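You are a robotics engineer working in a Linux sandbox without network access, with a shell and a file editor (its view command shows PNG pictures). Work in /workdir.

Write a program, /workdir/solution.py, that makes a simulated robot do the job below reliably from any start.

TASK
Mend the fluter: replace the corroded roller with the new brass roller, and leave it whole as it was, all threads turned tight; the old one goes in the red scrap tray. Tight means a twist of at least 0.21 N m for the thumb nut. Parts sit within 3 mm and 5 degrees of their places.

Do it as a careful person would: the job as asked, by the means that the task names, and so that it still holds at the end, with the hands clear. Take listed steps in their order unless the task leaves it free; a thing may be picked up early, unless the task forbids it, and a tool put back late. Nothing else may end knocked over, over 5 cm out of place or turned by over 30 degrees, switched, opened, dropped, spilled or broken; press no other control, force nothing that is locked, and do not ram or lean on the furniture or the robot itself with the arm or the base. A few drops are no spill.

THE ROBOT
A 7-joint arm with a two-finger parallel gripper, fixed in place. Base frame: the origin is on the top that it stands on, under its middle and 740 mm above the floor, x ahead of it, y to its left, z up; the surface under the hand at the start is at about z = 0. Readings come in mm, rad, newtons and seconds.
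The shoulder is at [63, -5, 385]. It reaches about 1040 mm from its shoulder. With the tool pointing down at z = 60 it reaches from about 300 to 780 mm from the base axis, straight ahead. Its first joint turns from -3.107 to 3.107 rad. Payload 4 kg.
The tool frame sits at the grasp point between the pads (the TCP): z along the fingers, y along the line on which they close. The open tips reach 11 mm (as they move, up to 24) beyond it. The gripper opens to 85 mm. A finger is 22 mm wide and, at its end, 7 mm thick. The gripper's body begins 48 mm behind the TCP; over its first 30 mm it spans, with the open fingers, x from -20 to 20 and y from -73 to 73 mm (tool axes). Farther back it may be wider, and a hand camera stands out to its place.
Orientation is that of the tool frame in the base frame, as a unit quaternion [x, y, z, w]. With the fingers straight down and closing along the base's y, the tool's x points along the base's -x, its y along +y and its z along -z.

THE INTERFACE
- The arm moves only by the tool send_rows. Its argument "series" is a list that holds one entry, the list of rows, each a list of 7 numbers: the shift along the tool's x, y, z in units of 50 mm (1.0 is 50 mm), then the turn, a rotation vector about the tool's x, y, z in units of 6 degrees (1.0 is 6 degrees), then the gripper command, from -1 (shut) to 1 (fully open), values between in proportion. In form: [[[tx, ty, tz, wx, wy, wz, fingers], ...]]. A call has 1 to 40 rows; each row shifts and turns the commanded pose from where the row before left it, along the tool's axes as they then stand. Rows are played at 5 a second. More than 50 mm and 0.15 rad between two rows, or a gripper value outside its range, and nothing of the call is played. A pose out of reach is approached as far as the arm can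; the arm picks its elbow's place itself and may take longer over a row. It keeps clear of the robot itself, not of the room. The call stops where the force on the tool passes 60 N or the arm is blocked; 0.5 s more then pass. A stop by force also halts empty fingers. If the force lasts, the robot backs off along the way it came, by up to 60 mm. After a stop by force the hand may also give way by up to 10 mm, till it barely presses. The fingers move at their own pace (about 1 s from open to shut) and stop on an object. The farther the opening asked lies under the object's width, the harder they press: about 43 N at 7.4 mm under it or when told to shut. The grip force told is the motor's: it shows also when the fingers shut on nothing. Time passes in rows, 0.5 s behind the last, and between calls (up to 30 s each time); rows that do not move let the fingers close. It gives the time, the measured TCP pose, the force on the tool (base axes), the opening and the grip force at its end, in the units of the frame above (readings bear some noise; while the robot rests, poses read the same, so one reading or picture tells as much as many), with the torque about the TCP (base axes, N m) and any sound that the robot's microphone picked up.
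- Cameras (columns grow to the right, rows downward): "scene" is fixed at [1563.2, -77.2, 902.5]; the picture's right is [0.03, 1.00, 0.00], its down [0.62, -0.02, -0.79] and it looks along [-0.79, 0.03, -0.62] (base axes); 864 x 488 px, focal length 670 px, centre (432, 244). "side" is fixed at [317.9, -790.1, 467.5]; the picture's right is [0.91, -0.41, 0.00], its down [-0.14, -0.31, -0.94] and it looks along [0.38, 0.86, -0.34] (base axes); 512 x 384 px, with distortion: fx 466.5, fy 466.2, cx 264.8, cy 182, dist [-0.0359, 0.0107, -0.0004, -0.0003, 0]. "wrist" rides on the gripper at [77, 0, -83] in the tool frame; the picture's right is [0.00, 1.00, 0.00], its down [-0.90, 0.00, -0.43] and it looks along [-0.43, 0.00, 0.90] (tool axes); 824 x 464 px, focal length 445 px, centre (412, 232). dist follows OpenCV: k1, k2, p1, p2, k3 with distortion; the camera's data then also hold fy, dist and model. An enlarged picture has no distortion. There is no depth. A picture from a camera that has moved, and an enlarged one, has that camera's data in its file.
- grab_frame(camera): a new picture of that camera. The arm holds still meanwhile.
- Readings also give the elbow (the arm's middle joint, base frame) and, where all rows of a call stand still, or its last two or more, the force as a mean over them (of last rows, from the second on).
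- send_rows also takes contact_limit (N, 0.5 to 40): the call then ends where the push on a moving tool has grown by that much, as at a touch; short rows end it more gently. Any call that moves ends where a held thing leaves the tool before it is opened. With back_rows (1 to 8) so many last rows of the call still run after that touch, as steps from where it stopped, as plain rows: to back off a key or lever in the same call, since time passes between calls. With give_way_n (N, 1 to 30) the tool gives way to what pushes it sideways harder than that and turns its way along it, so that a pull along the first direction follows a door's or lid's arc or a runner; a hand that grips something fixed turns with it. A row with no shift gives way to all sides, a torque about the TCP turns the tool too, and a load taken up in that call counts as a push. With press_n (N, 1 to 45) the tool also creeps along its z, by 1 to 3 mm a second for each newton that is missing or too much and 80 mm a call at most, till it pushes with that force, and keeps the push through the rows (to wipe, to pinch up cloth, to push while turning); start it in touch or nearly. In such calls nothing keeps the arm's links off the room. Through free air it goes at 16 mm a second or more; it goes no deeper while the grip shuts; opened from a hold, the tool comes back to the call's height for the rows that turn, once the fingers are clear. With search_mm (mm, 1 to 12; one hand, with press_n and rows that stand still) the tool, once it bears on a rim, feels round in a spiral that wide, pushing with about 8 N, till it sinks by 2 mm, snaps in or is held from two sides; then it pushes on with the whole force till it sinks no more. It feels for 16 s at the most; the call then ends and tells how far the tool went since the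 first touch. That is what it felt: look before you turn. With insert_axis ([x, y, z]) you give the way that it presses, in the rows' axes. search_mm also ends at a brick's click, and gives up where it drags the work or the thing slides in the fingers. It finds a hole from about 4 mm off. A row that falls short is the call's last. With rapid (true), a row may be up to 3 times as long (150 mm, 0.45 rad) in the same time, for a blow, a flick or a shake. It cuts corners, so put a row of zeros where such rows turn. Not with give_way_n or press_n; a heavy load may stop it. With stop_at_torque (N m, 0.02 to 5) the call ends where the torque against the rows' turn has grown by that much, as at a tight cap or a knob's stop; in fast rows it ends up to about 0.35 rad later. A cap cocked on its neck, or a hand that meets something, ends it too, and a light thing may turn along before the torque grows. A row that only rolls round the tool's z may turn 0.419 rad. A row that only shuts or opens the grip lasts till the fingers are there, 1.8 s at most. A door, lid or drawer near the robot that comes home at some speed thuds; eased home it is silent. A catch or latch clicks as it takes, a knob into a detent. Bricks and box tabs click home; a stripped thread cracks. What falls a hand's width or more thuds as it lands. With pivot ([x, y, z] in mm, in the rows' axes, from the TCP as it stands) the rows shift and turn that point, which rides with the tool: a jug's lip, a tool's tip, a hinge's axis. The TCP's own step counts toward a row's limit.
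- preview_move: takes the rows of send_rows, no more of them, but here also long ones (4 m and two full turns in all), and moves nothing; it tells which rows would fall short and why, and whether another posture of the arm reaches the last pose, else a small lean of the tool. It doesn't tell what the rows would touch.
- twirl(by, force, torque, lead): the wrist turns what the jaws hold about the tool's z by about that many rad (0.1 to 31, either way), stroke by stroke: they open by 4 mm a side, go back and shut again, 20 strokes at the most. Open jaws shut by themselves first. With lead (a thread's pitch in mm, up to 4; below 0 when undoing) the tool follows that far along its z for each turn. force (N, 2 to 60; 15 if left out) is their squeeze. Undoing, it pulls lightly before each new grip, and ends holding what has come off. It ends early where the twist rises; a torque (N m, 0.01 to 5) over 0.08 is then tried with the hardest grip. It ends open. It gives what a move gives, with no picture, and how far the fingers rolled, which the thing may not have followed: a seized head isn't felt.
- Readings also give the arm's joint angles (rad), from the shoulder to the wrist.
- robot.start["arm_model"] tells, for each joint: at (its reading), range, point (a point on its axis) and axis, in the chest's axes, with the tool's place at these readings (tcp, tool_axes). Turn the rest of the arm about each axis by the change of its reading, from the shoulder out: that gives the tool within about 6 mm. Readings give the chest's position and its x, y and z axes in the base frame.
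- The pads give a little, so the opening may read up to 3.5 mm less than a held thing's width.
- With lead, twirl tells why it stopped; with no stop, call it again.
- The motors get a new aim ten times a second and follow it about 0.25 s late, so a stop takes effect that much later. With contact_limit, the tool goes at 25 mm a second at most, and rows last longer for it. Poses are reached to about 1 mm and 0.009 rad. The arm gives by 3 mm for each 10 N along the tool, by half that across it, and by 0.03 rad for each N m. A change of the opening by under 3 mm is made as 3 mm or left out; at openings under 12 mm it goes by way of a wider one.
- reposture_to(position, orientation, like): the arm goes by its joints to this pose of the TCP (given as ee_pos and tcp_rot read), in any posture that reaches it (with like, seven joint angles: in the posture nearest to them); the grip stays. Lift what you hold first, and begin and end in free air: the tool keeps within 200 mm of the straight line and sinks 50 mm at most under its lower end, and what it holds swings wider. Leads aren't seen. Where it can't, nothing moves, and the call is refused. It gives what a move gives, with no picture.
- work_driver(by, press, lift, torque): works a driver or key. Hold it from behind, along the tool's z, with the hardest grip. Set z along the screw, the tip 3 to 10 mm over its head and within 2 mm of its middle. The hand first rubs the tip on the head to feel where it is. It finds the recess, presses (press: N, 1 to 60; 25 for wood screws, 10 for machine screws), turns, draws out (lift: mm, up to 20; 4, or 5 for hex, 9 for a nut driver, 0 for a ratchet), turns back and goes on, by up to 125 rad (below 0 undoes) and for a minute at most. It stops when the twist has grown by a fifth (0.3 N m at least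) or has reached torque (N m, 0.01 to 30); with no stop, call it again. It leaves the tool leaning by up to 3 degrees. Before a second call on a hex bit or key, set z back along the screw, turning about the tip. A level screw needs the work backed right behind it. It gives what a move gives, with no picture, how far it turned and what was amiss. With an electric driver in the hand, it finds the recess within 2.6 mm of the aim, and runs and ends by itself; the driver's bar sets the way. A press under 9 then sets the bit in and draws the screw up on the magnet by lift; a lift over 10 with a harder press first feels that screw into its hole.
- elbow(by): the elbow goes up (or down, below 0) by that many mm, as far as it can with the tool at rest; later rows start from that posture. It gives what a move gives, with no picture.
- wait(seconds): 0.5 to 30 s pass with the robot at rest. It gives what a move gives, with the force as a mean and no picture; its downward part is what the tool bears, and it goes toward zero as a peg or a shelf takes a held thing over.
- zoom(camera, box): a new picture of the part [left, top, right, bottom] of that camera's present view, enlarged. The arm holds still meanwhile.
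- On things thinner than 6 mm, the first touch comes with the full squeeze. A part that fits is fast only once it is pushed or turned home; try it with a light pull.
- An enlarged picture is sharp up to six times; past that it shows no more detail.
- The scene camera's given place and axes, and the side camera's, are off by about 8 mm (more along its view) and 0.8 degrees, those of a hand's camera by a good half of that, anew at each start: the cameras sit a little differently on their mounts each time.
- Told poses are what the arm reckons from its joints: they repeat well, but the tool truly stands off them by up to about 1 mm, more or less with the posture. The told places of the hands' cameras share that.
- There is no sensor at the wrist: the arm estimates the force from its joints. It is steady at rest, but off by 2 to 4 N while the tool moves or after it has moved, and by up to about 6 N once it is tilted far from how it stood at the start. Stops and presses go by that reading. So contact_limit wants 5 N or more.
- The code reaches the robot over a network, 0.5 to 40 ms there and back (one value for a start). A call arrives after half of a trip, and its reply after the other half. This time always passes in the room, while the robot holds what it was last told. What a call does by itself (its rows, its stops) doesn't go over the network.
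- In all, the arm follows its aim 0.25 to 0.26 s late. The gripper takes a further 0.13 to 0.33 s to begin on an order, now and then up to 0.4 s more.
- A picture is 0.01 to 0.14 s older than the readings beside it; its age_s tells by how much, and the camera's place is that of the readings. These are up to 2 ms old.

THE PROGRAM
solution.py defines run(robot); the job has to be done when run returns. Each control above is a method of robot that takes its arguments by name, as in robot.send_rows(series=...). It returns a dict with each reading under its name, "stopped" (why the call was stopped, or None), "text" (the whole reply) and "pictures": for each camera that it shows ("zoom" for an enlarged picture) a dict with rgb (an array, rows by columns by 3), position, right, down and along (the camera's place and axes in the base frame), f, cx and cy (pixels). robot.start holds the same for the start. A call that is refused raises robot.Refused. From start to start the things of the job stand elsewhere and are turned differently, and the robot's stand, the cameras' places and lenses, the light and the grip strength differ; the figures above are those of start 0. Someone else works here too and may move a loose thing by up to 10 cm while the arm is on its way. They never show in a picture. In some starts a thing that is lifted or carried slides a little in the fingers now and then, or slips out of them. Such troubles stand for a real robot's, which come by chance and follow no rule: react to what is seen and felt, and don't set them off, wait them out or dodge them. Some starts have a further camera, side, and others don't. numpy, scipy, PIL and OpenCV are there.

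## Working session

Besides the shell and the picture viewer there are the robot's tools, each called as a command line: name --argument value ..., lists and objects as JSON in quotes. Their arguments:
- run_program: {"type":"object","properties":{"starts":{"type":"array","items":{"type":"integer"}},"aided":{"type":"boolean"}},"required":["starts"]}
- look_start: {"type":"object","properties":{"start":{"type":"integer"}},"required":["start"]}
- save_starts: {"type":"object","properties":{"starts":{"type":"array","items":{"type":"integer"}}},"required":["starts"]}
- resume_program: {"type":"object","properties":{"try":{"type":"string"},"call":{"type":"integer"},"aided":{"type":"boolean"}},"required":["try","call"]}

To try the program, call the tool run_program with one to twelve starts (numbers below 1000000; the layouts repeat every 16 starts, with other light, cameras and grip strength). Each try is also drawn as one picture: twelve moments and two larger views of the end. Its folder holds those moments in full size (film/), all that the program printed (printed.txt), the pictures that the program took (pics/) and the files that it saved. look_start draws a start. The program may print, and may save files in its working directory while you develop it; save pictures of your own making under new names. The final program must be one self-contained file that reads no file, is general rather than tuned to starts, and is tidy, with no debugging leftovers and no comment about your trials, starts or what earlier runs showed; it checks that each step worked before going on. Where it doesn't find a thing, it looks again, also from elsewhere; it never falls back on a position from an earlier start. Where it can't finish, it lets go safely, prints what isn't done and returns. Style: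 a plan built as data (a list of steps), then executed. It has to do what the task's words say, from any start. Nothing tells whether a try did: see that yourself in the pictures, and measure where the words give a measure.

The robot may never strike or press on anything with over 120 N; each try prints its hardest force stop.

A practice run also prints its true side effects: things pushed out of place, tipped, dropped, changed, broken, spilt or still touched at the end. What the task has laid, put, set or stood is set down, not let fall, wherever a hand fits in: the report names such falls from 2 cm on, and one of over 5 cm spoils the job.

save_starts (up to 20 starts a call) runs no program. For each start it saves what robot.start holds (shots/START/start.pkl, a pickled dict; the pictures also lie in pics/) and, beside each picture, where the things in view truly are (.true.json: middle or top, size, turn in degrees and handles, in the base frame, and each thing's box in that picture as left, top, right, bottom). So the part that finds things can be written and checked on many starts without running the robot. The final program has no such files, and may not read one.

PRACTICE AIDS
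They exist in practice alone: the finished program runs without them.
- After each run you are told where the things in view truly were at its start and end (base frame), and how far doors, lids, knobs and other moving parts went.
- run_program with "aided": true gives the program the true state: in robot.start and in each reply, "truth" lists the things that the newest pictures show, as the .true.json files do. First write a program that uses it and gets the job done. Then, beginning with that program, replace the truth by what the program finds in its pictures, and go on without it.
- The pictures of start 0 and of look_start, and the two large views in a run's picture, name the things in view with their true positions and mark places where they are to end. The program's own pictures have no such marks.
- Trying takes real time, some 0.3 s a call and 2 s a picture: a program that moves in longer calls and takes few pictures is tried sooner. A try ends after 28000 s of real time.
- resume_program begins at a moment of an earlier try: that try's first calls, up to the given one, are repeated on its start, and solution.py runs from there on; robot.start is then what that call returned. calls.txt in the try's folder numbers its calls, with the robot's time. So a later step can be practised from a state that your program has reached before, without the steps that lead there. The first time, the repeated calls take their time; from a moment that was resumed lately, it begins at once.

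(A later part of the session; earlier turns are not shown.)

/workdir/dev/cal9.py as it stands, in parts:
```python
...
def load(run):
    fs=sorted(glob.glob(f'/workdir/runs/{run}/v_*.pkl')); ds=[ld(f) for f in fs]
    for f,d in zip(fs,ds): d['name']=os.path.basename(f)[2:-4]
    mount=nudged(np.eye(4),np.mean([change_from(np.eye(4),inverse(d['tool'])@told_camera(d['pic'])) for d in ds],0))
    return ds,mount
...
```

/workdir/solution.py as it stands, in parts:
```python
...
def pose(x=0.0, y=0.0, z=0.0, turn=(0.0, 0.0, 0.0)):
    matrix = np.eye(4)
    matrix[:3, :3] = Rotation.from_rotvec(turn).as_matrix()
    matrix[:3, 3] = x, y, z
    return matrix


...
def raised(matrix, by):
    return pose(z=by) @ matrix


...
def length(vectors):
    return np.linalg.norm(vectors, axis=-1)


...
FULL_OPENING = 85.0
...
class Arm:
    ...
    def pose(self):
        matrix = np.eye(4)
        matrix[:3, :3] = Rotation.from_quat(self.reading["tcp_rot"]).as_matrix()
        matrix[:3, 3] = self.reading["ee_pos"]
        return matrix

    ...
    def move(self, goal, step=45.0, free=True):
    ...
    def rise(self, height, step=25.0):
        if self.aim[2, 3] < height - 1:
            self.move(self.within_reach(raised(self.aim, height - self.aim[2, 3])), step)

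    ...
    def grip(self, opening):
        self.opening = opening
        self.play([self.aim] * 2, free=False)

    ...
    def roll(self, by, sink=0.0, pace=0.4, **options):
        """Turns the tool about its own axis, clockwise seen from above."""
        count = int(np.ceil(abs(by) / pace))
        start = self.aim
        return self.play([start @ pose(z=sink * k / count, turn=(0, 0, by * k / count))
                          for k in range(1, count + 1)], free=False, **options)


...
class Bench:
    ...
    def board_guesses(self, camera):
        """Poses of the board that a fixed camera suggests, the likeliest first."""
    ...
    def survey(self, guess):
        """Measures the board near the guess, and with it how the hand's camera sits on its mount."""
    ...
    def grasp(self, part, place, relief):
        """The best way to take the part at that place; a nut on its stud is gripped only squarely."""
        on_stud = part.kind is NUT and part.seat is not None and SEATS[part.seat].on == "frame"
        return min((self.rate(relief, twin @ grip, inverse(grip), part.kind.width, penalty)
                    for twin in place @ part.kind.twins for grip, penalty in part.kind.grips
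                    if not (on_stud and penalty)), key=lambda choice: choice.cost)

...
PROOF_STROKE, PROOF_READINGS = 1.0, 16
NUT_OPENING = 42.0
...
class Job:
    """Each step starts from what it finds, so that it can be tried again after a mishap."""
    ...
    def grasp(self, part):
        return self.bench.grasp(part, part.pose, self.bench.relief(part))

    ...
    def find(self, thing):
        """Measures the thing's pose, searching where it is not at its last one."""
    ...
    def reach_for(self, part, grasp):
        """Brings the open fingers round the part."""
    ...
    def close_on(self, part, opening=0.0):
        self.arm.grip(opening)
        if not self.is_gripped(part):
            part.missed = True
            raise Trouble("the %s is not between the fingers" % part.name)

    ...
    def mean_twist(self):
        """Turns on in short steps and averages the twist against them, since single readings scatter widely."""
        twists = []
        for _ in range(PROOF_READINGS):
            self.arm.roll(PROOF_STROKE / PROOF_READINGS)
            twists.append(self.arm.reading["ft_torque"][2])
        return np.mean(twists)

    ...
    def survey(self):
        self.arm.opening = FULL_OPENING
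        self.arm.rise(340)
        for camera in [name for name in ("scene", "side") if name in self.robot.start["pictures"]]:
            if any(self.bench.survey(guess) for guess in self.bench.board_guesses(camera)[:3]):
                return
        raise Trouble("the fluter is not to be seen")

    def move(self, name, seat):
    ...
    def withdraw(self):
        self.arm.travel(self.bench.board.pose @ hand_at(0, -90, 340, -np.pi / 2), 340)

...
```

```bash
cd /workdir; cat dev/p1_arm.py; cat dev/x_twist.py; echo ------; cat dev/x_twist_full.py; cat dev/build.py
```

```text
# ----------------------------------------------------------------------------------------------
# The arm
# ----------------------------------------------------------------------------------------------

FULL_OPENING = 85.0
ROWS_PER_CALL = 40
UPPER_ARM, FOREARM, WRIST_BEHIND_TOOL = 420.8, 314.4, 309.5
SHORTEST_STRETCH, LONGEST_STRETCH = 275.0, 730.0
WIDEST_WRIST_TURN = 2.7
TRAVEL_HEIGHT, OVERHEAD = 165.0, 380.0
APPROACH = 35.0


def tip_reach(opening):
    """How far the finger tips stand beyond the TCP."""
    return np.interp(opening, [0, 26, 30, 44, 54, 70, 85], [23.8, 23.6, 23.3, 21.6, 19.8, 15.8, 10.6])


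class Arm:
    """Moves the tool to absolute poses. Rows are relative, so the commanded pose is tracked here."""

    def __init__(self, robot):
        self.robot = robot
        self.reading = robot.start
        self.opening = min(self.width, FULL_OPENING)
        self.aim = self.pose
        self.doubt, self.failed_poses = 0.3, []
        self.shoulder = np.add(robot.start["chest position"], (robot.start["arm_model"]["point"][0][0], 0, 0))

    @property
    def pose(self):
        matrix = np.eye(4)
        matrix[:3, :3] = Rotation.from_quat(self.reading["tcp_rot"]).as_matrix()
        matrix[:3, 3] = self.reading["ee_pos"]
        return matrix

    @property
    def width(self):
        return self.reading["width"]

    @property
    def force(self):
        return np.array(self.reading.get("mean force") or self.reading["ft_force"], float)

    def adopt(self, reading):
        """Takes over a reading after which the commanded pose is not known."""
        self.reading = reading
        self.aim = self.pose
        self.doubt = 1.0

    def bearing(self, matrix):
        x, y, _ = matrix[:3, 3] - self.shoulder
        return np.arctan2(y, x)

    def stretch(self, matrix):
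        """The way from the shoulder to the wrist with the tool at that pose."""
        return carry(matrix, (0, 0, -WRIST_BEHIND_TOOL)) - self.shoulder

    def within_reach(self, matrix):
        """The pose, drawn in level toward the shoulder where it is too far; high poses keep some reserve."""
        x, y, z = self.stretch(matrix)
        longest = LONGEST_STRETCH - np.interp(matrix[2, 3], (110, 260), (0, 25))
        share = max(0.0, 1 - np.sqrt(max(longest ** 2 - z ** 2, 0.0)) / np.hypot(x, y))
        return pose(-share * x, -share * y) @ matrix

    def wrist_turn(self, matrix=None):
        """The tool's yaw from the arm's own plane, which is about the angle of the last joint."""
        if matrix is not None:
            return wrap(yaw_of(matrix) - self.bearing(matrix))
        joint = self.reading["joint angles"][6]
        return joint + wrap(self.wrist_turn(self.aim) - joint)

    def unwrung(self, matrix):
        """The pose, turned about the tool's axis as far as the last joint needs."""
        turn = self.wrist_turn(matrix)
        return matrix @ flat(0, 0, 0, turn - np.clip(turn, -WIDEST_WRIST_TURN, WIDEST_WRIST_TURN))

    def wrist_joints(self, matrix):
        """The last three joints' angles with the tool at that pose and the elbow up."""
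        way, tool = self.stretch(matrix), matrix[:3, 2]
        far, outward = length(way), way[:2] / length(way[:2])
        slope = np.arcsin(way[2] / far) \
            + np.arccos(min((UPPER_ARM ** 2 + far ** 2 - FOREARM ** 2) / (2 * UPPER_ARM * far), 1.0))
        forearm = way - UPPER_ARM * np.append(np.cos(slope) * outward, np.sin(slope))
        left = np.array([-outward[1], outward[0], 0])
        hinge = np.cross(forearm, tool) + left
        side = np.sign(hinge @ left)
        return (np.arccos(np.clip(side * hinge @ left / length(hinge), -1, 1)),
                side * np.arctan2(length(hinge), forearm @ tool),
                np.arctan2(side * hinge @ matrix[:3, 0], side * np.cross(tool, hinge) @ matrix[:3, 0]))

    def strain(self, matrix):
        """What speaks against that pose for the arm: its reach, the wrist's angles, and having failed near it."""
        swivel, bend, wrung = np.abs(self.wrist_joints(matrix))
        way, lean = self.stretch(matrix), length(matrix[:2, 2])
        failures = sum(length(failed[:2, 3] - matrix[:2, 3]) < 45 and np.sum(failed[:3, :3] * matrix[:3, :3]) > 2.9
                       for failed in self.failed_poses)
        too_far, too_near = length(way) - LONGEST_STRETCH + 6 + 60 * lean, SHORTEST_STRETCH - length(way[:2])
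        return max(too_far, 0) + 0.3 * max(too_near, 0) + 10 * lean * max(swivel - 1.0, 0) \
            + 100 * max(bend - 1.9 + 0.2 * lean, 0) + 20 * max(wrung - WIDEST_WRIST_TURN, 0) + 0.3 * wrung \
            + 8 * failures

    def fail(self, goal, reason):
        self.failed_poses.append(goal)
        raise Trouble(reason)

    def row(self, start, end):
        step = inverse(start) @ end
        fingers = np.clip(2 * self.opening / FULL_OPENING - 1, -1, 1)
        return [float(v) for v in (*step[:3, 3] / 50, *np.degrees(turn_of(step)) / 6, fingers)]

    def play(self, poses, free=True, **options):
        """Goes through the poses. Returns whether it got to the last one without being stopped."""
        for first in range(0, len(poses), ROWS_PER_CALL):
            path = [self.aim] + poses[first:first + ROWS_PER_CALL]
            rows = [self.row(a, b) for a, b in zip(path, path[1:])]
            self.reading = self.robot.send_rows(series=[rows], **options)
            got = self.pose
            miss = got[:3, 3] - path[-1][:3, 3]
            twist = turn_of(got @ inverse(path[-1]))
            if self.reading["stopped"] or "out of reach" in self.reading["text"] \
                    or length(miss) > 6 or length(twist) > 0.05:
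                self.stopped_on(path)
                if "left the tool" in (self.reading["stopped"] or ""):
                    raise Trouble("the part slipped out of the fingers")
                return False
            self.aim = path[-1].copy()
            if free:
                gain = self.doubt / (self.doubt + (0.15 if "contact_limit" in options else 0.6))
                self.aim[:3, 3] += gain * miss
                self.aim[:3, :3] = Rotation.from_rotvec(0.7 * gain * twist).as_matrix() @ self.aim[:3, :3]
                self.doubt = (1 - gain) * self.doubt + 0.01
        return True

    def stopped_on(self, path):
        """After a touch the commanded pose lies on the rows' line; after other stops it is unknown."""
        got = self.pose
        way = path[-1][:3, 3] - path[0][:3, 3]
        straight = length(way) > 0.5 and length(turn_of(inverse(path[0]) @ path[-1])) < 0.02
        if straight and "on the row's line" in (self.reading["stopped"] or ""):
            way /= length(way)
            self.aim = path[0].copy()
            self.aim[:3, 3] += way * (way @ (got[:3, 3] - path[0][:3, 3]))
        else:
            self.adopt(self.reading)

    def line(self, goal, step=45.0, turn_step=0.14):
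        """Poses along the straight line to the goal; the wrist turns the way that its joint allows."""
        start = self.aim
        yaw_by = self.wrist_turn(goal) - self.wrist_turn() + wrap(self.bearing(goal) - self.bearing(start))
        if abs(wrap(yaw_by)) < 0.3:
            yaw_by = wrap(yaw_by)
        plumb, lean_by = pose(turn=-lean_of(start)) @ start, lean_of(goal) - lean_of(start)
        yaw_by += wrap(yaw_of(pose(turn=-lean_of(goal)) @ goal) - yaw_of(plumb) - yaw_by)
        way = goal[:3, 3] - start[:3, 3]
        count = int(max(1, np.ceil(length(way) / step), np.ceil((abs(yaw_by) + length(lean_by)) / turn_step)))
        poses = []
        for share in np.arange(1, count + 1) / count:
            between = pose(turn=lean_of(start) + share * lean_by) @ flat(0, 0, 0, share * yaw_by) @ plumb
            between[:3, 3] = start[:3, 3] + share * way
            poses.append(between)
        return poses

    def move(self, goal, step=45.0, free=True):
        for _ in range(2):
            if self.play(self.line(goal, step), free):
                return
            if self.reading["stopped"]:
                self.fail(goal, "the arm was stopped (%s)" % self.reading["stopped"])
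        if length(self.pose[:3, 3] - goal[:3, 3]) > 8:
            self.fail(goal, "the arm does not get to where it should")

    def feel(self, goal, step=1.5, limit=7.0, free=False):
        """Goes slowly to the goal. Returns whether it touched something on the way."""
        return not self.play(self.line(goal, step), free, contact_limit=limit)

    def travel(self, goal, height=TRAVEL_HEIGHT):
        """Up to the height, across, and down to the goal."""
        if goal[2, 2] > -0.5:
            raise Trouble("the hand would have to lean too far")
        goal = self.within_reach(goal)
        height = max(height, goal[2, 3])
        if length(goal[:2, 3] - self.aim[:2, 3]) > 12 or length(turn_of(inverse(self.aim) @ goal)) > 0.15:
            self.rise(height)
            self.untwist()
            self.move(self.within_reach(raised(goal, height - goal[2, 3])))
        if length(change_from(self.aim, goal) * (1, 1, 1, 100, 100, 100)) > 1:
            self.descend(goal)

    def descend(self, goal):
        """Goes down among the things, where it expects to touch none."""
        if goal[2, 3] >= TRAVEL_HEIGHT:
            self.move(goal, 25.0)
        elif self.feel(goal, 5.0, 14.0, free=True) and length(self.pose[:3, 3] - goal[:3, 3]) > 6:
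            self.fail(goal, "the hand met something on its way down")

    def rise(self, height, step=25.0):
        if self.aim[2, 3] < height - 1:
            self.move(self.within_reach(raised(self.aim, height - self.aim[2, 3])), step)

    def untwist(self):
        """Where the elbow has swung aside or the wrist has flipped, takes up the plain posture high over the work.

        A held part is taken up there only after a move has failed.
        """
        _, _, swing, _, swivel, bend, _ = self.reading["joint angles"]
        holding = self.width > 5 and self.reading["gripper_force"] > 8
        if (abs(swing) < 1.35 and abs(swivel) < 1.5 and bend > 0) or (holding and not self.failed_poses):
            return
        self.play(self.line(self.within_reach(raised(self.aim, OVERHEAD - self.aim[2, 3])), 25.0))
        bearing = self.bearing(self.aim)
        plain = flat(*self.shoulder[:2], 0, bearing) @ hand_at(500, 0, OVERHEAD, 0)
        with suppress(self.robot.Refused):
            self.adopt(self.robot.reposture_to(position=plain[:3, 3].tolist(), like=[bearing, 0.5, 0, 1.3, 0, 1.3, 0],
                                               orientation=Rotation.from_matrix(plain[:3, :3]).as_quat().tolist()))

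    def grip(self, opening):
        self.opening = opening
        self.play([self.aim] * 2, free=False)

    def rest(self):
        self.play([self.aim], free=False)

    def roll(self, by, sink=0.0, pace=0.4, **options):
        """Turns the tool about its own axis, clockwise seen from above."""
        count = int(np.ceil(abs(by) / pace))
        start = self.aim
        return self.play([start @ pose(z=sink * k / count, turn=(0, 0, by * k / count))
                          for k in range(1, count + 1)], free=False, **options)



def run(robot):
    job = Job(robot)
    job.arm.opening = FULL_OPENING
    job.arm.rise(340)
    assert any(job.bench.survey(g) for g in job.bench.board_guesses("scene")[:3])
    mean_twist = job.mean_twist

    def told():
        twist = mean_twist()
        print("   stroke %.2f grip %.0f" % (twist, job.arm.reading["gripper_force"]), [l for l in job.arm.reading["text"].split("\n") if "sound" in l])
        return twist
    job.mean_twist = told
    for name in ("knob-side nut", "far nut"):
        nut = job.bench.named[name]

        def true_yaw():
            ts = [t for t in robot.grab_frame(camera="wrist")["truth"] if t["name"] == "thumb nut" and "centre" in t]
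            return min(ts, key=lambda t: length(nut.pose[:3, 3] - t["centre"]))["yaw"]

        job.find(nut)
        yaws = [true_yaw()]
        for _ in range(2):
            job.prove_tight(name)
            yaws.append(true_yaw())
        print(name, "true yaw before and after each proof", yaws)
    job.withdraw()
------
"""Mend the fluter: swap its corroded roller for the new brass one and put it together again."""

import copy
from collections import namedtuple
from contextlib import suppress
from functools import lru_cache
from itertools import product

import cv2
import numpy as np
from scipy.spatial.transform import Rotation

# ----------------------------------------------------------------------------------------------
# Poses (4 x 4 matrices, mm and rad)
# ----------------------------------------------------------------------------------------------


def pose(x=0.0, y=0.0, z=0.0, turn=(0.0, 0.0, 0.0)):
    matrix = np.eye(4)
    matrix[:3, :3] = Rotation.from_rotvec(turn).as_matrix()
    matrix[:3, 3] = x, y, z
    return matrix


def flat(x, y, z, yaw=0.0):
    return pose(x, y, z, (0.0, 0.0, yaw))


def inverse(matrix):
    return np.linalg.inv(matrix)


def carry(matrix, points):
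    return np.asarray(points, float) @ matrix[:3, :3].T + matrix[:3, 3]


def turn_of(matrix):
    return Rotation.from_matrix(matrix[:3, :3]).as_rotvec()


def yaw_of(matrix):
    return np.arctan2(matrix[1, 0], matrix[0, 0])


def raised(matrix, by):
    return pose(z=by) @ matrix


def pitched(angle):
    return pose(turn=(0.0, angle, 0.0))


def tilt_of(matrix):
    return np.arccos(np.clip(matrix[2, 2], -1, 1))


def nudged(matrix, change):
    return matrix @ pose(*change[:3], change[3:])


def change_from(start, end):
    step = inverse(start) @ end
    return np.concatenate([step[:3, 3], turn_of(step)])


def wrap(angle):
    return (angle + np.pi) % (2 * np.pi) - np.pi


def length(vectors):
    return np.linalg.norm(vectors, axis=-1)


def grid(x=0, y=0, z=0, roll=0, pitch=0, yaw=0):
    """Poses for all combinations of the values given for the shifts and turns."""
    values = np.stack(np.meshgrid(x, y, z, roll, pitch, yaw, indexing="ij"), axis=-1).reshape(-1, 6).astype(float)
    poses = np.tile(np.eye(4), (len(values), 1, 1))
    poses[:, :3, :3], poses[:, :3, 3] = Rotation.from_euler("xyz", values[:, 3:]).as_matrix(), values[:, :3]
    return poses


def span(reach, step):
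    count = int(round(reach / step))
    return step * np.arange(-count, count + 1)


def spots_round(centre, reach, step):
    return grid(span(reach, step), span(reach, step))[:, :3, 3] + centre


FINGERS_DOWN = pose(turn=(np.pi, 0.0, 0.0))


def hand_at(x, y, z, yaw):
    """The tool pointing down, with its camera standing out in the direction yaw."""
    return flat(x, y, z, yaw) @ FINGERS_DOWN


def lean_of(hand):
    """The turn about a level axis that takes the tool from pointing down to where it points."""
    return np.cross((0, 0, -1), hand[:3, 2]) / np.sinc(1 - tilt_of(hand) / np.pi)


class Trouble(Exception):
    """A step did not have the effect that it should have had."""


# ----------------------------------------------------------------------------------------------
< truncated lines 369-1746 >
... part.name)
        part.width, self.arm.opening = grasp.width, grasp.opening
        self.arm.travel(grasp.hand @ pose(z=-APPROACH))
        if self.arm.feel(grasp.hand, 4.0, free=True) and self.arm.pose[2, 3] > grasp.hand[2, 3] + 2.5:
            part.missed = part.hemmed_in = True
            self.arm.fail(grasp.hand, "the fingers met something on their way to the %s" % part.name)

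    def close_on(self, part, opening=0.0):
        self.arm.grip(opening)
        if not self.is_gripped(part):
            part.missed = True
            raise Trouble("the %s is not between the fingers" % part.name)

    def is_gripped(self, part):
        return abs(self.arm.width - part.width) < 3 and self.arm.reading["gripper_force"] > 8

    def check_grip(self, part):
        if not self.is_gripped(part):
            raise Trouble("the %s slipped out of the fingers" % part.name)

    def lift(self, part, grasp):
        """Draws the gripped part out of its seat or from under the yoke, gently at first."""
        overhung = part.kind is NUT and self.bench.relief(part).overhangs(part.points, part.pose)
        way_out = self.bench.way_out(part) if overhung else None
        part.held, part.hemmed_in, part.tried_in_vain, part.pose = True, False, [], grasp.in_hand
        if overhung:
            self.arm.move(raised(pose(*way_out) @ self.arm.aim, 4), 4.0, free=False)
        rise = max(part.carried_at - self.arm.aim[2, 3], 13)
        height = self.arm.aim[2, 3] + rise
        self.arm.move(raised(self.arm.aim, min(rise, 20)), 4.0, free=False)
        self.arm.rise(height, 12.0)
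        self.check_grip(part)

    def pick_up(self, part, grasp):
        try:
            self.reach_for(part, grasp)
            self.close_on(part)
        except Trouble:
            part.missed = True
            part.tried_in_vain.append(part.pose)
            raise
        self.lift(part, grasp)

    def turn_over(self, part, grasp, path):
        """Sets the part down at the path's start; along the rest of it, the part swivels between the pads."""
        self.pick_up(part, grasp)
        self.arm.travel(raised(path[0], 20), path[0][2, 3] + 130)
        self.arm.feel(raised(path[0], -5), 1.5, limit=5.0)
        sunk = path[0][2, 3] - self.arm.aim[2, 3]
        self.arm.play([raised(hand, -(sunk + 2) * (1 - k / len(path))) for k, hand in enumerate(path[1:])],
                      False, contact_limit=30.0)
        self.let_go(part, None)

    def take(self, part):
        """Picks the part up; one that has fallen badly is first drawn clear or turned upright."""
        draws = 0
        for _ in range(8):
            if part.kind is NUT and tilt_of(part.pose) > TOPPLED:
                grasp, path = self.bench.turnover(part)
            elif part.kind is YOKE and tilt_of(part.pose) > np.pi - TOPPLED:
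                grasp, path = self.bench.somersault(part)
            else:
                grasp, path = self.grasp(part), None
            if part.seat is None and (grasp.clash > 0.5 or part.hemmed_in and not path) and draws < 3:
                draws += 1
                self.draw_clear(part)
            elif path:
                self.turn_over(part, grasp, path)
            else:
                return self.pick_up(part, grasp)
            self.find(part)
        raise Trouble("the fingers do not get round the %s" % part.name)

    # Putting

    def lower(self, part, seat):
        """Lowers the held part into the seat. Returns whether it went all the way down."""
        hover = SEATS[seat].hover
        if SEATS[seat].on == "tray":
            self.find(self.bench.tray)
        self.arm.travel(raised(self.bench.release(part, seat), hover), part.carried_at)
        view = self.bench.look()
        self.check_grip(part)
        if self.bench.measure_held(part, view) < BARELY_SEEN and seat != part.rest:
            raise Trouble("the %s lies askew in the fingers" % part.name)
        if SEATS[seat].on == "frame":
            self.bench.follow_frame(view)
        goal = self.bench.release(part, seat)
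        self.arm.descend(raised(goal, hover - 5))
        return self.feel_into(goal, *((0.5, 2.3) if seat.endswith("stud") else (4.0, 4.0)))

    def feel_into(self, goal, surely_in, possibly_in):
        """Touches down at and round the goal, till the held part sinks deep enough, or clearly deeper than beside."""
        heights = []
        for nudge in NUDGES:
            if heights:
                self.arm.move(raised(goal @ nudge, heights[-1] + 4), 3.0, free=False)
            self.arm.feel(raised(goal @ nudge, -4), 1.5)
            heights.append(self.arm.pose[2, 3] - goal[2, 3])
            if heights[-1] < np.clip(max(heights) - 2.3, surely_in, possibly_in):
                return True
        return False

    def let_go(self, part, seat):
        """Opens the fingers and draws them back; with no seat, the part is to be looked for where it was left."""
        self.arm.grip(part.width + RELEASE)
        left = self.arm.pose @ part.pose
        part.held, part.missed, part.seat = False, seat is None, seat
        part.pose = left if seat is None else self.bench.seat_pose(seat)
        part.pose[:2, 3] = left[:2, 3]
        self.arm.move(self.arm.within_reach(self.arm.aim @ pose(z=-30)), 10.0)

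    def put(self, part, seat):
        for _ in range(2):
            if self.lower(part, seat):
                return self.let_go(part, seat)
            self.arm.rise(part.carried_at, 10.0)
        raise Trouble("the %s does not go into the %s" % (part.name, seat))

    def lay_aside(self, part):
        """Sets the part down at its rest; where it cannot be fitted in there, just as it hangs in the fingers."""
        try:
            if self.lower(part, part.rest):
                return self.let_go(part, part.rest)
        except Trouble:
            self.check_grip(part)
            above = self.arm.aim.copy()
            above[:3, 3] = *self.bench.seat_pose(part.rest)[:2, 3], TRAVEL_HEIGHT
            self.arm.travel(above)
            self.arm.feel(raised(self.arm.aim, -TRAVEL_HEIGHT), 4.0)
        self.let_go(part, None)

    def recover(self):
        """Leaves the hand empty and clear of the work."""
        self.arm.rest()
        part = self.held
        if part is not None and self.is_gripped(part):
            self.lay_aside(part)
        elif part is not None:
            part.held, part.missed, part.pose = False, True, self.arm.pose @ part.pose
        self.arm.grip(min(self.arm.width + RELEASE, FULL_OPENING))
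        self.arm.move(self.arm.within_reach(self.arm.aim @ pose(z=-20)), 10.0)
        self.arm.rise(TRAVEL_HEIGHT, 10.0)

    # Threads

    def wind(self, to):
        """Turns the hand round its axis, so that the wrist has room for a stroke."""
        self.arm.roll(self.arm.wrist_turn() - to)

    def comes_off(self):
        """Tries the gripped nut with a light pull."""
        start, height = self.arm.aim, self.arm.pose[2, 3]
        self.arm.move(raised(start, 3), 1.0, free=False)
        if self.arm.pose[2, 3] - height > 2:
            return True
        self.arm.move(start, 1.5, free=False)
        return False

    def keep_level(self, nut):
        rise = nut.pose[2, 3] + NUT_BELOW - self.arm.aim[2, 3]
        if abs(rise) > 0.7:
            self.arm.move(raised(self.arm.aim, rise), free=False)

    def run_down(self, nut):
        """Turns the nut down in long strokes, till it is near the yoke or binds."""
        turned = True
        while turned and nut.pose[2, 3] > NUT_TIGHT + 1.5:
            self.wind(STROKE / 2)
            self.close_on(nut, NUT.width - 3.4)
            turned = self.arm.roll(STROKE, STROKE_RISE + 0.3, stop_at_torque=0.36)
            nut.pose = raised(nut.pose, -STROKE_RISE)
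            self.arm.grip(NUT_OPENING)
            self.keep_level(nut)

    def twist_home(self):
        """Turns on till the twist rises. Returns whether it has reached the tightening torque."""
        for _ in range(4):
            self.arm.adopt(self.robot.twirl(by=15, force=15, lead=THREAD_PITCH, torque=TIGHTENING_TORQUE))
            stopped, self.arm.opening = self.arm.reading["stopped"], NUT_OPENING
            self.arm.rest()
            if "rose to the torque" in (stopped or ""):
                return True
            if self.arm.pose[2, 3] < NUT_TIGHT + NUT_BELOW - 3:
                break
        return False

    def touch_top(self, nut):
        """The height of the nut's upper face, as the shut finger tips feel it."""
        self.arm.grip(0.0)
        self.arm.feel(raised(self.arm.aim, NUT_TIGHT - 4 + tip_reach(0) - self.arm.aim[2, 3]), 1.5, limit=5.0)
        height = self.arm.pose[2, 3] - tip_reach(0)
        self.arm.move(raised(self.arm.aim, 15), 5.0)
        return height

    # Steps of the plan

    def survey(self):
        self.arm.opening = FULL_OPENING
        self.arm.rise(340)
        for camera in [name for name in ("scene", "side") if name in self.robot.start["pictures"]]:
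            if any(self.bench.survey(guess) for guess in self.bench.board_guesses(camera)[:3]):
                return
        raise Trouble("the fluter is not to be seen")

    def move(self, name, seat):
        part = self.bench.named[name]
        for _ in range(3):
            if not part.held:
                self.find(part)
                if part.seat == seat or (part.hemmed_in and self.bench.sits(part, seat)):
                    part.seat = seat
                    return
                self.take(part)
            self.put(part, seat)
        raise Trouble("the %s does not stay in the %s" % (name, seat))

    def unscrew(self, name):
        nut = self.bench.named[name]
        self.find(nut)
        if nut.seat is None or SEATS[nut.seat].on != "frame":
            return
        grasp = self.grasp(nut)
        self.reach_for(nut, grasp)
        for _ in range(14):
            self.wind(-STROKE / 2)
            self.close_on(nut)
            self.arm.roll(-STROKE, -STROKE_RISE)
            nut.pose = raised(nut.pose, min(STROKE_RISE, NUT_FREE - nut.pose[2, 3]))
            if nut.pose[2, 3] > NUT_FREE - 0.5 and self.comes_off():
                return self.lift(nut, grasp)
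            self.arm.grip(NUT_OPENING)
            self.keep_level(nut)
        raise Trouble("the %s does not come off" % name)

    def tighten(self, name, stud):
        """Screws the nut home; one that does not come tight on the yoke is taken off for a new start."""
        nut = self.bench.named[name]
        if nut.missed or nut.seat != stud:
            self.move(name, stud)
        self.reach_for(nut, self.grasp(nut))
        self.run_down(nut)
        tight = self.twist_home()
        self.arm.move(raised(self.arm.aim, 30), 10.0)
        nut.pose = raised(nut.pose, self.touch_top(nut) - nut.pose[2, 3])
        self.find(nut)
        if nut.seat != stud or not tight or nut.pose[2, 3] > NUT_TIGHT + 2.5:
            self.unscrew(name)
            raise Trouble("the %s does not come tight" % name)

    def confirm(self, name, seat):
        """Looks afresh at the part and at what it lies in, and puts it back if they have come apart."""
        self.find(self.bench.named[SEATS[seat].on])
        self.move(name, seat)

    def withdraw(self):
        self.arm.travel(self.bench.board.pose @ hand_at(0, -90, 340, -np.pi / 2), 340)

    def attempt(self, action, *things):
        """Does one step, recovering from mishaps. Returns None, or what kept it from being done."""
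        trouble, self.arm.failed_poses = None, []
        for _ in range(ATTEMPTS):
            try:
                if trouble is not None:
                    self.recover()
                action(self, *things)
                return None
            except (Trouble, self.robot.Refused) as mishap:
                trouble = mishap
        return trouble


# ----------------------------------------------------------------------------------------------
# The plan
# ----------------------------------------------------------------------------------------------

PLAN = [
    (Job.survey,),
    (Job.unscrew, "knob-side nut"),
    (Job.move, "knob-side nut", "knob-side mat"),
    (Job.unscrew, "far nut"),
    (Job.move, "far nut", "far mat"),
    (Job.move, "yoke", "bars"),
    (Job.move, "top roller", "left cradle"),
    (Job.move, "corroded roller", "scrap tray"),
    (Job.move, "brass roller", "lower bearings"),
    (Job.move, "top roller", "upper bearings"),
    (Job.move, "yoke", "top of the frame"),
    (Job.move, "knob-side nut", "knob-side stud"),
    (Job.tighten, "knob-side nut", "knob-side stud"),
    (Job.move, "far nut", "far stud"),
    (Job.tighten, "far nut", "far stud"),
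    (Job.confirm, "corroded roller", "scrap tray"),
    (Job.withdraw,),
]


def run(robot):
    job = Job(robot)
    for number, step in enumerate(PLAN):
        trouble = job.attempt(*step)
        if trouble is not None:
            job.attempt(Job.recover)
            print("Stopped: %s. Not done:" % trouble)
            for action, *things in PLAN[number:]:
                print("  %s %s" % (action.__name__, ": ".join(things)))
            return
    print("The fluter is mended, and the corroded roller lies in the scrap tray.")


def run(robot):
    job = Job(robot)
    job.arm.opening = FULL_OPENING
    job.arm.rise(340)
    assert any(job.bench.survey(g) for g in job.bench.board_guesses("scene")[:3])
    for name in ("knob-side nut", "far nut"):
        nut = job.bench.named[name]

        def true_yaw():
            ts = [t for t in robot.grab_frame(camera="wrist")["truth"] if t["name"] == "thumb nut" and "centre" in t]
            return min(ts, key=lambda t: length(nut.pose[:3, 3] - t["centre"]))["yaw"]

        job.find(nut)
        left = true_yaw()
        job.reach_for(nut, job.grasp(nut))
        job.close_on(nut)
        job.arm.roll(-1.2, pace=0.1)
        out = []
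        for _ in range(36):
            job.arm.roll(0.04, pace=0.02)
            twist = job.arm.reading["ft_torque"][2]
            past = int(round(np.degrees(wrap(np.radians(left - true_yaw())))))
            out.append((past, twist))
            if past > 6:
                break
        print(name, "(degrees past where it was left, twist):", " ".join("%d:%.2f" % o for o in out))
        job.arm.grip(NUT_OPENING)
        job.arm.move(raised(job.arm.aim, 40), 10.0)
    job.withdraw()
import glob,sys,pickle,os
d=os.path.dirname(os.path.abspath(__file__))
s='\n'.join(open(f).read().strip('\n')+'\n\n' for f in sorted(glob.glob(d+'/p[0-9]_*.py'))).rstrip('\n')+'\n'
a=sys.argv[1:]
if a[:1]!=['final']:
    if len(a)>=2 and a[0]!='-':
        st=pickle.load(open(f'{d}/../runs/{a[0]}/states.pkl','rb'))[int(a[1])]
        s+=f'RESUME={pickle.dumps(st)!r}\nRESUME_CALL={a[1]}\n'
    else: s+='RESUME=None\n'
    s+=open(d+'/hooks.py').read()
    if len(a)>=3: s+=open(a[2]).read()
compile(s,'solution.py','exec')
open(d+'/../solution.py','w').write(s); print(len(s.split('\n')),'lines')
```

```bash
cd /workdir; ls runs | tail -40; for r in runs/039* runs/040*; do echo == $r; cat $r/printed.txt | cut -c1-220 | head -60; done
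```

```text
027_start10
027_start16
027_start19
027_start25
027_start28
027_start30
027_start4
027_start6
027_start7
028_start32
029_start42
030_start42
031_start0
031_start1
031_start10
031_start12
031_start20
031_start29
031_start3
031_start9
032_start34
033_start44
033_start45
033_start46
033_start47
033_start48
033_start49
033_start50
033_start51
033_start56
033_start57
033_start58
033_start59
034_start45
035_start45
036_start57
037_start57
038_start45
039_start57
040_start51
== runs/039_start57
   stroke -0.05 grip 0 []
   stroke 0.33 grip 37 []
The knob-side nut bears a twist of 0.38 N m.
   stroke -0.04 grip 0 []
   stroke 0.19 grip 37 []
   stroke 0.21 grip 37 []
   stroke 0.25 grip 37 []
The knob-side nut bears a twist of 0.30 N m.
knob-side nut true yaw before and after each proof [141.0, 101.0, 95.0]
   stroke -0.07 grip 0 []
   stroke 0.22 grip 37 []
The far nut bears a twist of 0.29 N m.
   stroke -0.10 grip 0 []
   stroke 0.21 grip 37 []
The far nut bears a twist of 0.31 N m.
far nut true yaw before and after each proof [112.0, 106.0, 104.0]
== runs/040_start51
   stroke 0.01 grip 0 []
   stroke 0.40 grip 33 []
The knob-side nut bears a twist of 0.39 N m.
   stroke 0.03 grip 0 []
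   stroke 0.28 grip 33 []
   stroke 0.32 grip 33 []
The knob-side nut bears a twist of 0.29 N m.
knob-side nut true yaw before and after each proof [142.0, 118.0, 98.0]
   stroke 0.03 grip 0 []
   stroke 0.28 grip 33 []
   stroke 0.31 grip 33 []
The far nut bears a twist of 0.28 N m.
   stroke 0.01 grip 0 []
   stroke 0.32 grip 33 []
The far nut bears a twist of 0.30 N m.
far nut true yaw before and after each proof [104.0, 100.0, 98.0]
```

```bash
cd /workdir; ls runs/033_start44 | head -20; ls runs/033_start44/pics | head -5; cat runs/033_start44/printed.txt | head; for r in runs/034* runs/035* runs/036* runs/037* runs/038*; do echo == $r; cat $r/printed.txt | cut -c1-600 | head -20; done
```

```text
calls.txt
film
film.png
pics
printed.txt
solution.py
000_scene.json
000_scene.png
000_side.json
000_side.png
000_wrist.json
The fluter is mended, and the corroded roller lies in the scrap tray.
== runs/034_start45
knob-side nut twist per 0.004 rad: [0.45]
far nut twist per 0.004 rad: [0.19, 0.17, 0.13, 0.1, 0.24]
== runs/035_start45
knob-side nut zero 0.11 twist against each further 0.006 rad: [0.34, 0.01, 0.13, 0.37, 0.24, 0.36, 0.0, 0.31, 0.15, 0.26, 0.33, 0.28]
far nut zero 0.09 twist against each further 0.006 rad: [0.04, 0.2, 0.11, 0.28, 0.16, 0.14, 0.26, 0.31, 0.14, 0.13, 0.3, 0.2, 0.27, 0.37, 0.05, 0.32, 0.33, 0.19, 0.32, 0.08, 0.32, 0.11, 0.41, 0.26, 0.6]
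== runs/036_start57
knob-side nut zero 0.08 twist against each further 0.006 rad: [0.03, 0.02, -0.12, 0.19, 0.04, -0.18, 0.01, 0.05, 0.09, 0.05, 0.03, 0.0, 0.0, -0.05, -0.04, -0.08, -0.06, -0.09, -0.11, -0.12, -0.11, -0.16, -0.14, -0.2, -0.23]
far nut zero 0.0 twist against each further 0.006 rad: [0.08, 0.38, 0.11, 0.3, 0.01, 0.38, 0.36, 0.37]
== runs/037_start57
knob-side nut (degrees past where it was left, twist): -67:0.15 -65:0.01 -62:-0.07 -60:-0.04 -58:0.01 -55:-0.02 -53:-0.07 -51:0.03 -49:0.06 -46:-0.01 -44:0.14 -42:0.07 -40:0.02 -37:0.22 -35:0.12 -33:0.06 -31:0.24 -28:0.23 -26:0.06 -24:0.07 -21:0.04 -19:-0.08 -17:-0.17 -15:-0.13 -12:-0.09 -10:-0.05 -8:0.06 -5:0.00 -3:0.08 -1:0.12 1:0.10 4:0.07 6:0.06 8:0.11
far nut (degrees past where it was left, twist): -64:-0.05 -62:-0.10 -60:-0.09 -57:-0.07 -55:-0.06 -53:0.02 -51:0.04 -48:-0.02 -46:-0.01 -44:-0.02 -41:0.09 -39:0.06 -37:0.08 -34:0.09 -32:0.12 -30:-0.02 -27:0.17 -25:0.10 -23:0.12 -21:0.08 -19:0.09 -16:0.13 -14:0.19 -12:-0.05 -10:0.18 -8:0.24 -6:0.14 -4:0.17 -2:0.22 -1:0.17 1:0.53 2:0.46 4:0.32 4:0.40 5:0.18 5:0.49
== runs/038_start45
knob-side nut (degrees past where it was left, twist): -65:0.09 -63:-0.04 -60:0.13 -58:0.00 -56:-0.05 -54:-0.04 -51:-0.02 -49:0.02 -47:0.10 -45:-0.02 -42:-0.01 -40:0.01 -38:0.04 -35:0.00 -33:0.09 -31:-0.11 -28:0.04 -26:0.06 -24:-0.02 -21:0.10 -19:0.06 -17:0.03 -15:0.07 -13:0.23 -11:0.07 -9:0.34 -7:0.17 -5:0.21 -3:0.30 -1:0.52 0:0.47 2:0.50 3:0.66 4:0.46 4:0.48 4:0.46
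far nut (degrees past where it was left, twist): -65:0.07 -63:0.10 -60:0.15 -58:0.08 -55:0.11 -53:0.06 -51:0.01 -49:0.09 -46:0.08 -44:0.02 -42:0.06 -39:0.16 -37:0.06 -35:0.08 -33:0.07 -31:0.01 -28:0.09 -26:0.02 -24:0.08 -21:-0.02 -19:0.05 -17:0.25 -15:0.21 -13:0.22 -11:0.19 -9:0.21 -8:0.24 -6:0.31 -4:0.30 -3:0.47 -1:0.43 0:0.61 1:0.46 2:0.38 2:0.43 2:0.46
```

```bash
cd /workdir; ls shots | head -50; python3 - <<'E'
import json,glob
for s in range(0,16):
    fs=sorted(glob.glob(f'shots/{s}/pics/*scene*.true.json')) or sorted(glob.glob(f'shots/{s}/**/*.true.json',recursive=True))
    if not fs: continue
    d=json.load(open(fs[0]))
    ts=d if isinstance(d,list) else d.get('things',d)
    print(s,[(t['name'],t.get('yaw')) for t in ts if 'nut' in t['name'] or 'frame' in t['name'] or 'fluter' in t['name']])
E
```

```text
0
1
10
11
12
13
14
15
16
17
18
19
2
20
21
22
23
24
25
26
27
28
29
3
30
31
4
5
6
7
8
9
0 [('thumb nut', 45.0), ('thumb nut', 45.0), ('fluter leaflet', 40.0)]
1 [('thumb nut', 90.0), ('thumb nut', 90.0), ('fluter leaflet', 95.0), ('fluter frame', 90.0)]
2 [('thumb nut', 90.0), ('thumb nut', 90.0), ('fluter frame', 90.0), ('fluter work board', 90.0), ('fluter leaflet', 91.0)]
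3 [('thumb nut', 135.0), ('thumb nut', 135.0), ('fluter frame', 135.0), ('fluter work board', 135.0), ('fluter leaflet', 142.0)]
4 [('thumb nut', 90.0), ('thumb nut', 90.0), ('fluter leaflet', 94.0), ('fluter frame', 90.0), ('fluter work board', 90.0)]
5 [('thumb nut', 90.0), ('thumb nut', 90.0), ('fluter leaflet', 88.0), ('fluter frame', 90.0), ('fluter work board', 90.0)]
6 [('thumb nut', 90.0), ('thumb nut', 90.0), ('fluter leaflet', 96.0), ('fluter frame', 90.0)]
7 [('thumb nut', 45.0), ('thumb nut', 45.0), ('fluter leaflet', 43.0), ('fluter frame', 45.0), ('fluter work board', 45.0)]
8 [('thumb nut', 45.0), ('thumb nut', 45.0), ('fluter frame', 45.0), ('fluter work board', 45.0), ('fluter leaflet', 48.0)]
9 [('thumb nut', 135.0), ('thumb nut', 135.0), ('fluter frame', 135.0), ('fluter work board', 135.0), ('fluter leaflet', 129.0)]
10 [('thumb nut', 135.0), ('thumb nut', 135.0), ('fluter leaflet', 137.0), ('fluter frame', 135.0), ('fluter work board', 135.0)]
11 [('thumb nut', 90.0), ('thumb nut', 90.0), ('fluter leaflet', 102.0)]
12 [('thumb nut', 45.0), ('thumb nut', 45.0), ('fluter frame', 45.0), ('fluter work board', 45.0), ('fluter leaflet', 42.0)]
13 [('thumb nut', 90.0), ('thumb nut', 90.0), ('fluter leaflet', 92.0), ('fluter frame', 90.0), ('fluter work board', 90.0)]
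14 [('thumb nut', 45.0), ('thumb nut', 45.0), ('fluter leaflet', 45.0), ('fluter frame', 45.0), ('fluter work board', 45.0)]
15 [('thumb nut', 90.0), ('thumb nut', 90.0), ('fluter frame', 90.0), ('fluter work board', 90.0), ('fluter leaflet', 88.0)]
```

```bash
cd /workdir; tail -3 runs/023_start41/calls.txt | cut -c1-200; cat > dev/x_twist2.py <<'E'


def run(robot):
    job = Job(robot)
    job.arm.opening = FULL_OPENING
    job.arm.rise(340)
    assert any(job.bench.survey(g) for g in job.bench.board_guesses("scene")[:3])
    for name in ("knob-side nut", "far nut"):
        nut = job.bench.named[name]

        def true_yaw():
            ts = [t for t in robot.grab_frame(camera="wrist")["truth"] if t["name"] == "thumb nut" and "centre" in t]
            t = min(ts, key=lambda t: length(nut.pose[:3, 3] - t["centre"]))
            return t["yaw"], t["centre"][2]

        job.find(nut)
        print(name, "left at", true_yaw())
        job.reach_for(nut, job.grasp(nut))
        start, zero = job.arm.aim, job.mean_twist()
        for _ in range(8):
            job.arm.move(start, free=False)
            job.close_on(nut)
            twists, sounds = [], []
            for _ in range(PROOF_READINGS):
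                job.arm.roll(PROOF_STROKE / PROOF_READINGS)
                twists.append(job.arm.reading["ft_torque"][2] - zero)
                sounds += [l for l in job.arm.reading["text"].split("\n") if "sound" in l or "crack" in l]
            force = job.arm.reading["gripper_force"]
            job.arm.grip(NUT_OPENING)
            print("  mean %.2f grip %.0f yaw %s |" % (np.mean(twists), force, true_yaw()), " ".join("%.2f" % t for t in twists), sounds)
        job.arm.move(raised(job.arm.aim, 30), 10.0)
    job.withdraw()
E
python3 dev/build.py final; cat dev/x_twist2.py >> solution.py
```

```text
606 1344.2 s grab_frame
607 1347.1 s send_rows
608 1349.9 s send_rows
1822 lines
```

resume_program --try "033_start51" --call 382 --aided true

```text
start 51: the program ran to its end; ended at 1160 s after 379 calls; force stops 0; side effects: none; picture: runs/041_start51/film.png
truly, at the start (base frame, mm): new brass roller middle [375.0, 156.0, 33.0], turned 135.0 degrees; top roller middle [523.0, -1.0, 72.0], turned 135.0 degrees; green yoke middle [530.0, -7.0, 88.0], turned 135.0 degrees; thumb nut middle [557.0, -58.0, 106.0], turned 135.0 degrees; thumb nut middle [503.0, 44.0, 106.0], turned 135.0 degrees; corroded roller middle [530.0, -7.0, 46.0], turned 135.0 degrees; red scrap tray top [487.0, 200.0, 13.0], turned 131.0 degrees; fluter leaflet middle [360.0, -240.0, 133.0], turned 142.0 degrees; fluter frame middle [530.0, -7.0, 60.0], turned 135.0 degrees; fluter work board middle [541.0, 4.0, 20.0], turned 135.0 degrees
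truly, at the end (base frame, mm): new brass roller middle [531.0, -8.0, 46.0], turned 135.0 degrees; top roller middle [524.0, 1.0, 72.0], turned 134.0 degrees; green yoke middle [531.0, -5.0, 88.0], turned 135.0 degrees; thumb nut middle [557.0, -58.0, 106.0], turned 88.0 degrees; thumb nut middle [504.0, 45.0, 106.0], turned 90.0 degrees; corroded roller middle [490.0, 201.0, 26.0], turned 131.0 degrees; red scrap tray top [488.0, 201.0, 13.0], turned 131.0 degrees; fluter frame middle [531.0, -6.0, 60.0], turned 135.0 degrees; fluter work board middle [541.0, 4.0, 20.0], turned 135.0 degrees; red scrap tray middle [488.0, 201.0, 22.0], turned 131.0 degrees
knob-side nut left at (142.0, 106.0)
  mean 0.34 grip 33 yaw (117.0, 106.0) | 0.34 0.38 0.37 0.37 0.35 0.46 0.53 0.49 0.41 0.16 0.34 0.24 0.11 0.05 0.36 0.49 []
  mean 0.25 grip 33 yaw (111.0, 106.0) | 0.30 0.27 0.26 0.15 -0.07 0.24 0.56 0.53 0.45 0.33 0.26 0.23 0.18 0.14 0.01 0.21 []
  mean 0.28 grip 33 yaw (98.0, 106.0) | 0.23 0.46 0.40 0.51 0.45 0.31 0.33 -0.00 0.22 0.06 0.06 0.29 0.42 0.26 0.30 0.23 []
  mean 0.27 grip 33 yaw (96.0, 106.0) | 0.15 0.10 0.30 0.15 0.57 0.30 0.37 0.24 0.22 0.31 -0.23 0.17 0.42 0.45 0.38 0.36 []
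  mean 0.27 grip 33 yaw (94.0, 106.0) | 0.18 0.19 -0.14 0.10 0.40 0.30 0.40 0.44 0.33 0.30 0.14 0.06 0.31 0.49 0.46 0.43 []
  mean 0.29 grip 33 yaw (92.0, 106.0) | 0.28 0.23 0.01 0.22 0.31 0.48 0.35 0.31 0.27 0.22 0.13 0.23 0.25 0.54 0.46 0.41 []
  mean 0.28 grip 33 yaw (91.0, 106.0) | 0.29 0.01 0.15 0.04 0.21 0.47 0.44 0.48 0.28 0.30 0.22 0.06 0.25 0.43 0.43 0.48 []
  mean 0.28 grip 33 yaw (89.0, 106.0) | 0.45 0.41 -0.00 0.07 0.22 0.49 0.56 0.42 0.36 0.25 0.13 0.13 0.08 0.03 0.43 0.47 []
far nut left at (104.0, 106.0)
  mean 0.22 grip 33 yaw (100.0, 106.0) | 0.47 0.45 0.30 -0.02 0.30 0.08 0.03 0.22 0.36 0.44 0.34 0.09 0.21 0.25 0.02 0.08 []
  mean 0.23 grip 33 yaw (98.0, 106.0) | 0.47 0.37 0.29 0.30 0.12 -0.08 0.17 0.09 0.35 0.52 0.32 0.32 0.21 0.18 0.08 -0.01 []
  mean 0.26 grip 33 yaw (96.0, 106.0) | 0.39 0.50 0.48 0.22 0.28 0.14 0.12 0.02 0.20 0.35 0.43 0.36 0.32 0.24 0.11 0.04 []
  mean 0.23 grip 33 yaw (94.0, 106.0) | 0.24 0.41 0.43 0.12 -0.05 0.24 0.14 0.14 0.02 0.31 0.55 0.35 0.25 0.18 0.22 0.26 []
  mean 0.30 grip 33 yaw (93.0, 106.0) | 0.17 0.39 0.44 0.33 0.37 0.35 0.18 0.17 0.05 0.16 0.40 0.51 0.35 0.37 0.27 0.28 []
  mean 0.29 grip 33 yaw (91.0, 106.0) | 0.12 0.28 0.49 0.46 0.13 0.33 0.31 0.12 0.15 0.17 0.34 0.42 0.42 0.37 0.28 0.35 []
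  mean 0.24 grip 33 yaw (90.0, 106.0) | 0.07 0.13 0.42 0.36 -0.07 0.16 0.28 0.22 0.16 0.15 0.28 0.52 0.42 0.23 0.27 0.28 []
  mean 0.29 grip 32 yaw (88.0, 106.0) | 0.14 0.13 0.38 0.52 0.43 0.12 0.23 0.14 0.17 0.13 0.18 0.39 0.59 0.48 0.44 0.30 []
```

resume_program --try "023_start41" --call 608 --aided true

```text
start 41: the program ran to its end; ended at 1706 s after 379 calls; force stops 0; side effects: none; picture: runs/042_start41/film.png
truly, at the start (base frame, mm): new brass roller middle [375.0, 227.0, 33.0], turned 135.0 degrees; top roller middle [523.0, 70.0, 72.0], turned 135.0 degrees; green yoke middle [530.0, 64.0, 88.0], turned 135.0 degrees; thumb nut middle [557.0, 13.0, 106.0], turned 135.0 degrees; thumb nut middle [503.0, 115.0, 106.0], turned 135.0 degrees; corroded roller middle [530.0, 63.0, 46.0], turned 135.0 degrees; red scrap tray top [432.0, 305.0, 13.0], turned -54.0 degrees; fluter leaflet middle [353.0, -177.0, 133.0], turned 129.0 degrees; fluter frame middle [530.0, 64.0, 60.0], turned 135.0 degrees; fluter work board middle [541.0, 74.0, 20.0], turned 135.0 degrees; green shorts middle [743.0, -491.0, 29.0], its own corners (two of the hem, then the upper outer ends) [[782.0, -464.0, 1.0], [700.0, -389.0, 1.0], [605.0, -457.0, 5.0], [685.0, -573.0, 3.0]], the middle of its top edge [668.0, -452.0, 1.0], 19% lying open
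truly, at the end (base frame, mm): new brass roller middle [532.0, 63.0, 46.0], turned 135.0 degrees; top roller middle [524.0, 72.0, 72.0], turned 135.0 degrees; green yoke middle [531.0, 66.0, 88.0], turned 135.0 degrees; thumb nut middle [558.0, 13.0, 106.0], turned -110.0 degrees; thumb nut middle [505.0, 115.0, 106.0], turned 16.0 degrees; corroded roller middle [434.0, 307.0, 26.0], turned 126.0 degrees; red scrap tray top [433.0, 305.0, 13.0], turned -54.0 degrees; fluter frame middle [531.0, 64.0, 60.0], turned 135.0 degrees; fluter work board middle [542.0, 75.0, 20.0], turned 135.0 degrees; red scrap tray middle [433.0, 305.0, 22.0], turned -54.0 degrees
knob-side nut left at (99.0, 106.0)
  mean 0.04 grip 44 yaw (42.0, 106.0) | 0.14 0.20 -0.00 -0.02 0.03 0.08 0.08 0.06 0.02 -0.00 -0.02 -0.14 -0.18 -0.02 0.12 0.38 []
  mean 0.37 grip 44 yaw (29.0, 106.0) | 0.49 0.41 0.29 0.27 0.16 0.41 0.09 0.45 0.45 0.77 0.70 0.61 0.26 0.24 0.25 0.07 []
  mean 0.38 grip 45 yaw (26.0, 106.0) | 0.46 0.54 0.53 0.37 0.51 0.25 0.15 -0.03 0.22 0.55 0.71 0.55 0.38 0.33 0.28 0.28 []
  mean 0.37 grip 45 yaw (24.0, 106.0) | 0.31 0.45 0.63 0.61 0.48 0.40 0.22 0.05 -0.00 0.14 0.27 0.66 0.61 0.51 0.34 0.33 []
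  mean 0.41 grip 45 yaw (21.0, 106.0) | 0.21 0.42 0.57 0.57 0.60 0.45 0.44 0.27 -0.08 0.27 0.44 0.59 0.54 0.57 0.45 0.37 []
  mean 0.39 grip 46 yaw (19.0, 106.0) | 0.10 0.09 0.44 0.26 0.47 0.51 0.47 0.48 0.29 0.11 0.29 0.61 0.73 0.49 0.50 0.48 []
  mean 0.40 grip 45 yaw (18.0, 106.0) | 0.27 0.12 0.44 0.54 0.65 0.66 0.03 0.20 0.31 0.25 0.39 0.46 0.48 0.62 0.52 0.48 []
  mean 0.32 grip 45 yaw (16.0, 106.0) | 0.15 0.21 0.10 0.44 0.26 -0.05 0.42 0.40 0.29 0.27 0.13 0.24 0.48 0.68 0.62 0.48 []
far nut left at (-90.0, 106.0)
  mean 0.34 grip 44 yaw (-95.0, 106.0) | 0.43 0.35 0.38 0.12 -0.03 0.19 0.46 0.76 0.48 0.41 0.38 0.37 0.17 0.10 0.31 0.55 []
  mean 0.30 grip 45 yaw (-97.0, 106.0) | 0.57 0.37 0.01 0.38 0.11 0.03 0.23 0.35 0.71 0.51 0.48 0.24 0.25 0.25 0.11 0.32 []
  mean 0.34 grip 44 yaw (-100.0, 106.0) | 0.71 0.47 0.31 0.02 0.23 0.36 0.18 0.36 0.63 0.47 0.46 0.31 0.34 0.20 0.22 0.24 []
  mean 0.33 grip 45 yaw (-102.0, 106.0) | 0.64 0.55 0.22 0.35 0.26 0.21 -0.11 0.27 0.48 0.53 0.59 0.53 0.33 0.23 0.23 -0.00 []
  mean 0.38 grip 45 yaw (-104.0, 106.0) | 0.50 0.66 0.22 0.15 0.52 0.35 0.29 0.07 0.36 0.56 0.61 0.51 0.58 0.38 0.18 0.24 []
  mean 0.35 grip 45 yaw (-106.0, 106.0) | 0.35 0.42 0.61 0.45 0.36 0.03 0.35 0.08 0.07 0.33 0.67 0.52 0.41 0.41 0.51 0.14 []
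  mean 0.31 grip 44 yaw (-108.0, 106.0) | 0.21 0.37 0.71 0.66 -0.15 0.30 0.11 0.19 0.10 -0.18 0.43 0.67 0.41 0.55 0.39 0.26 []
  mean 0.39 grip 45 yaw (-110.0, 106.0) | 0.03 0.33 0.55 0.28 0.60 0.49 0.49 0.33 0.18 0.14 0.28 0.53 0.53 0.63 0.54 0.33 []
```

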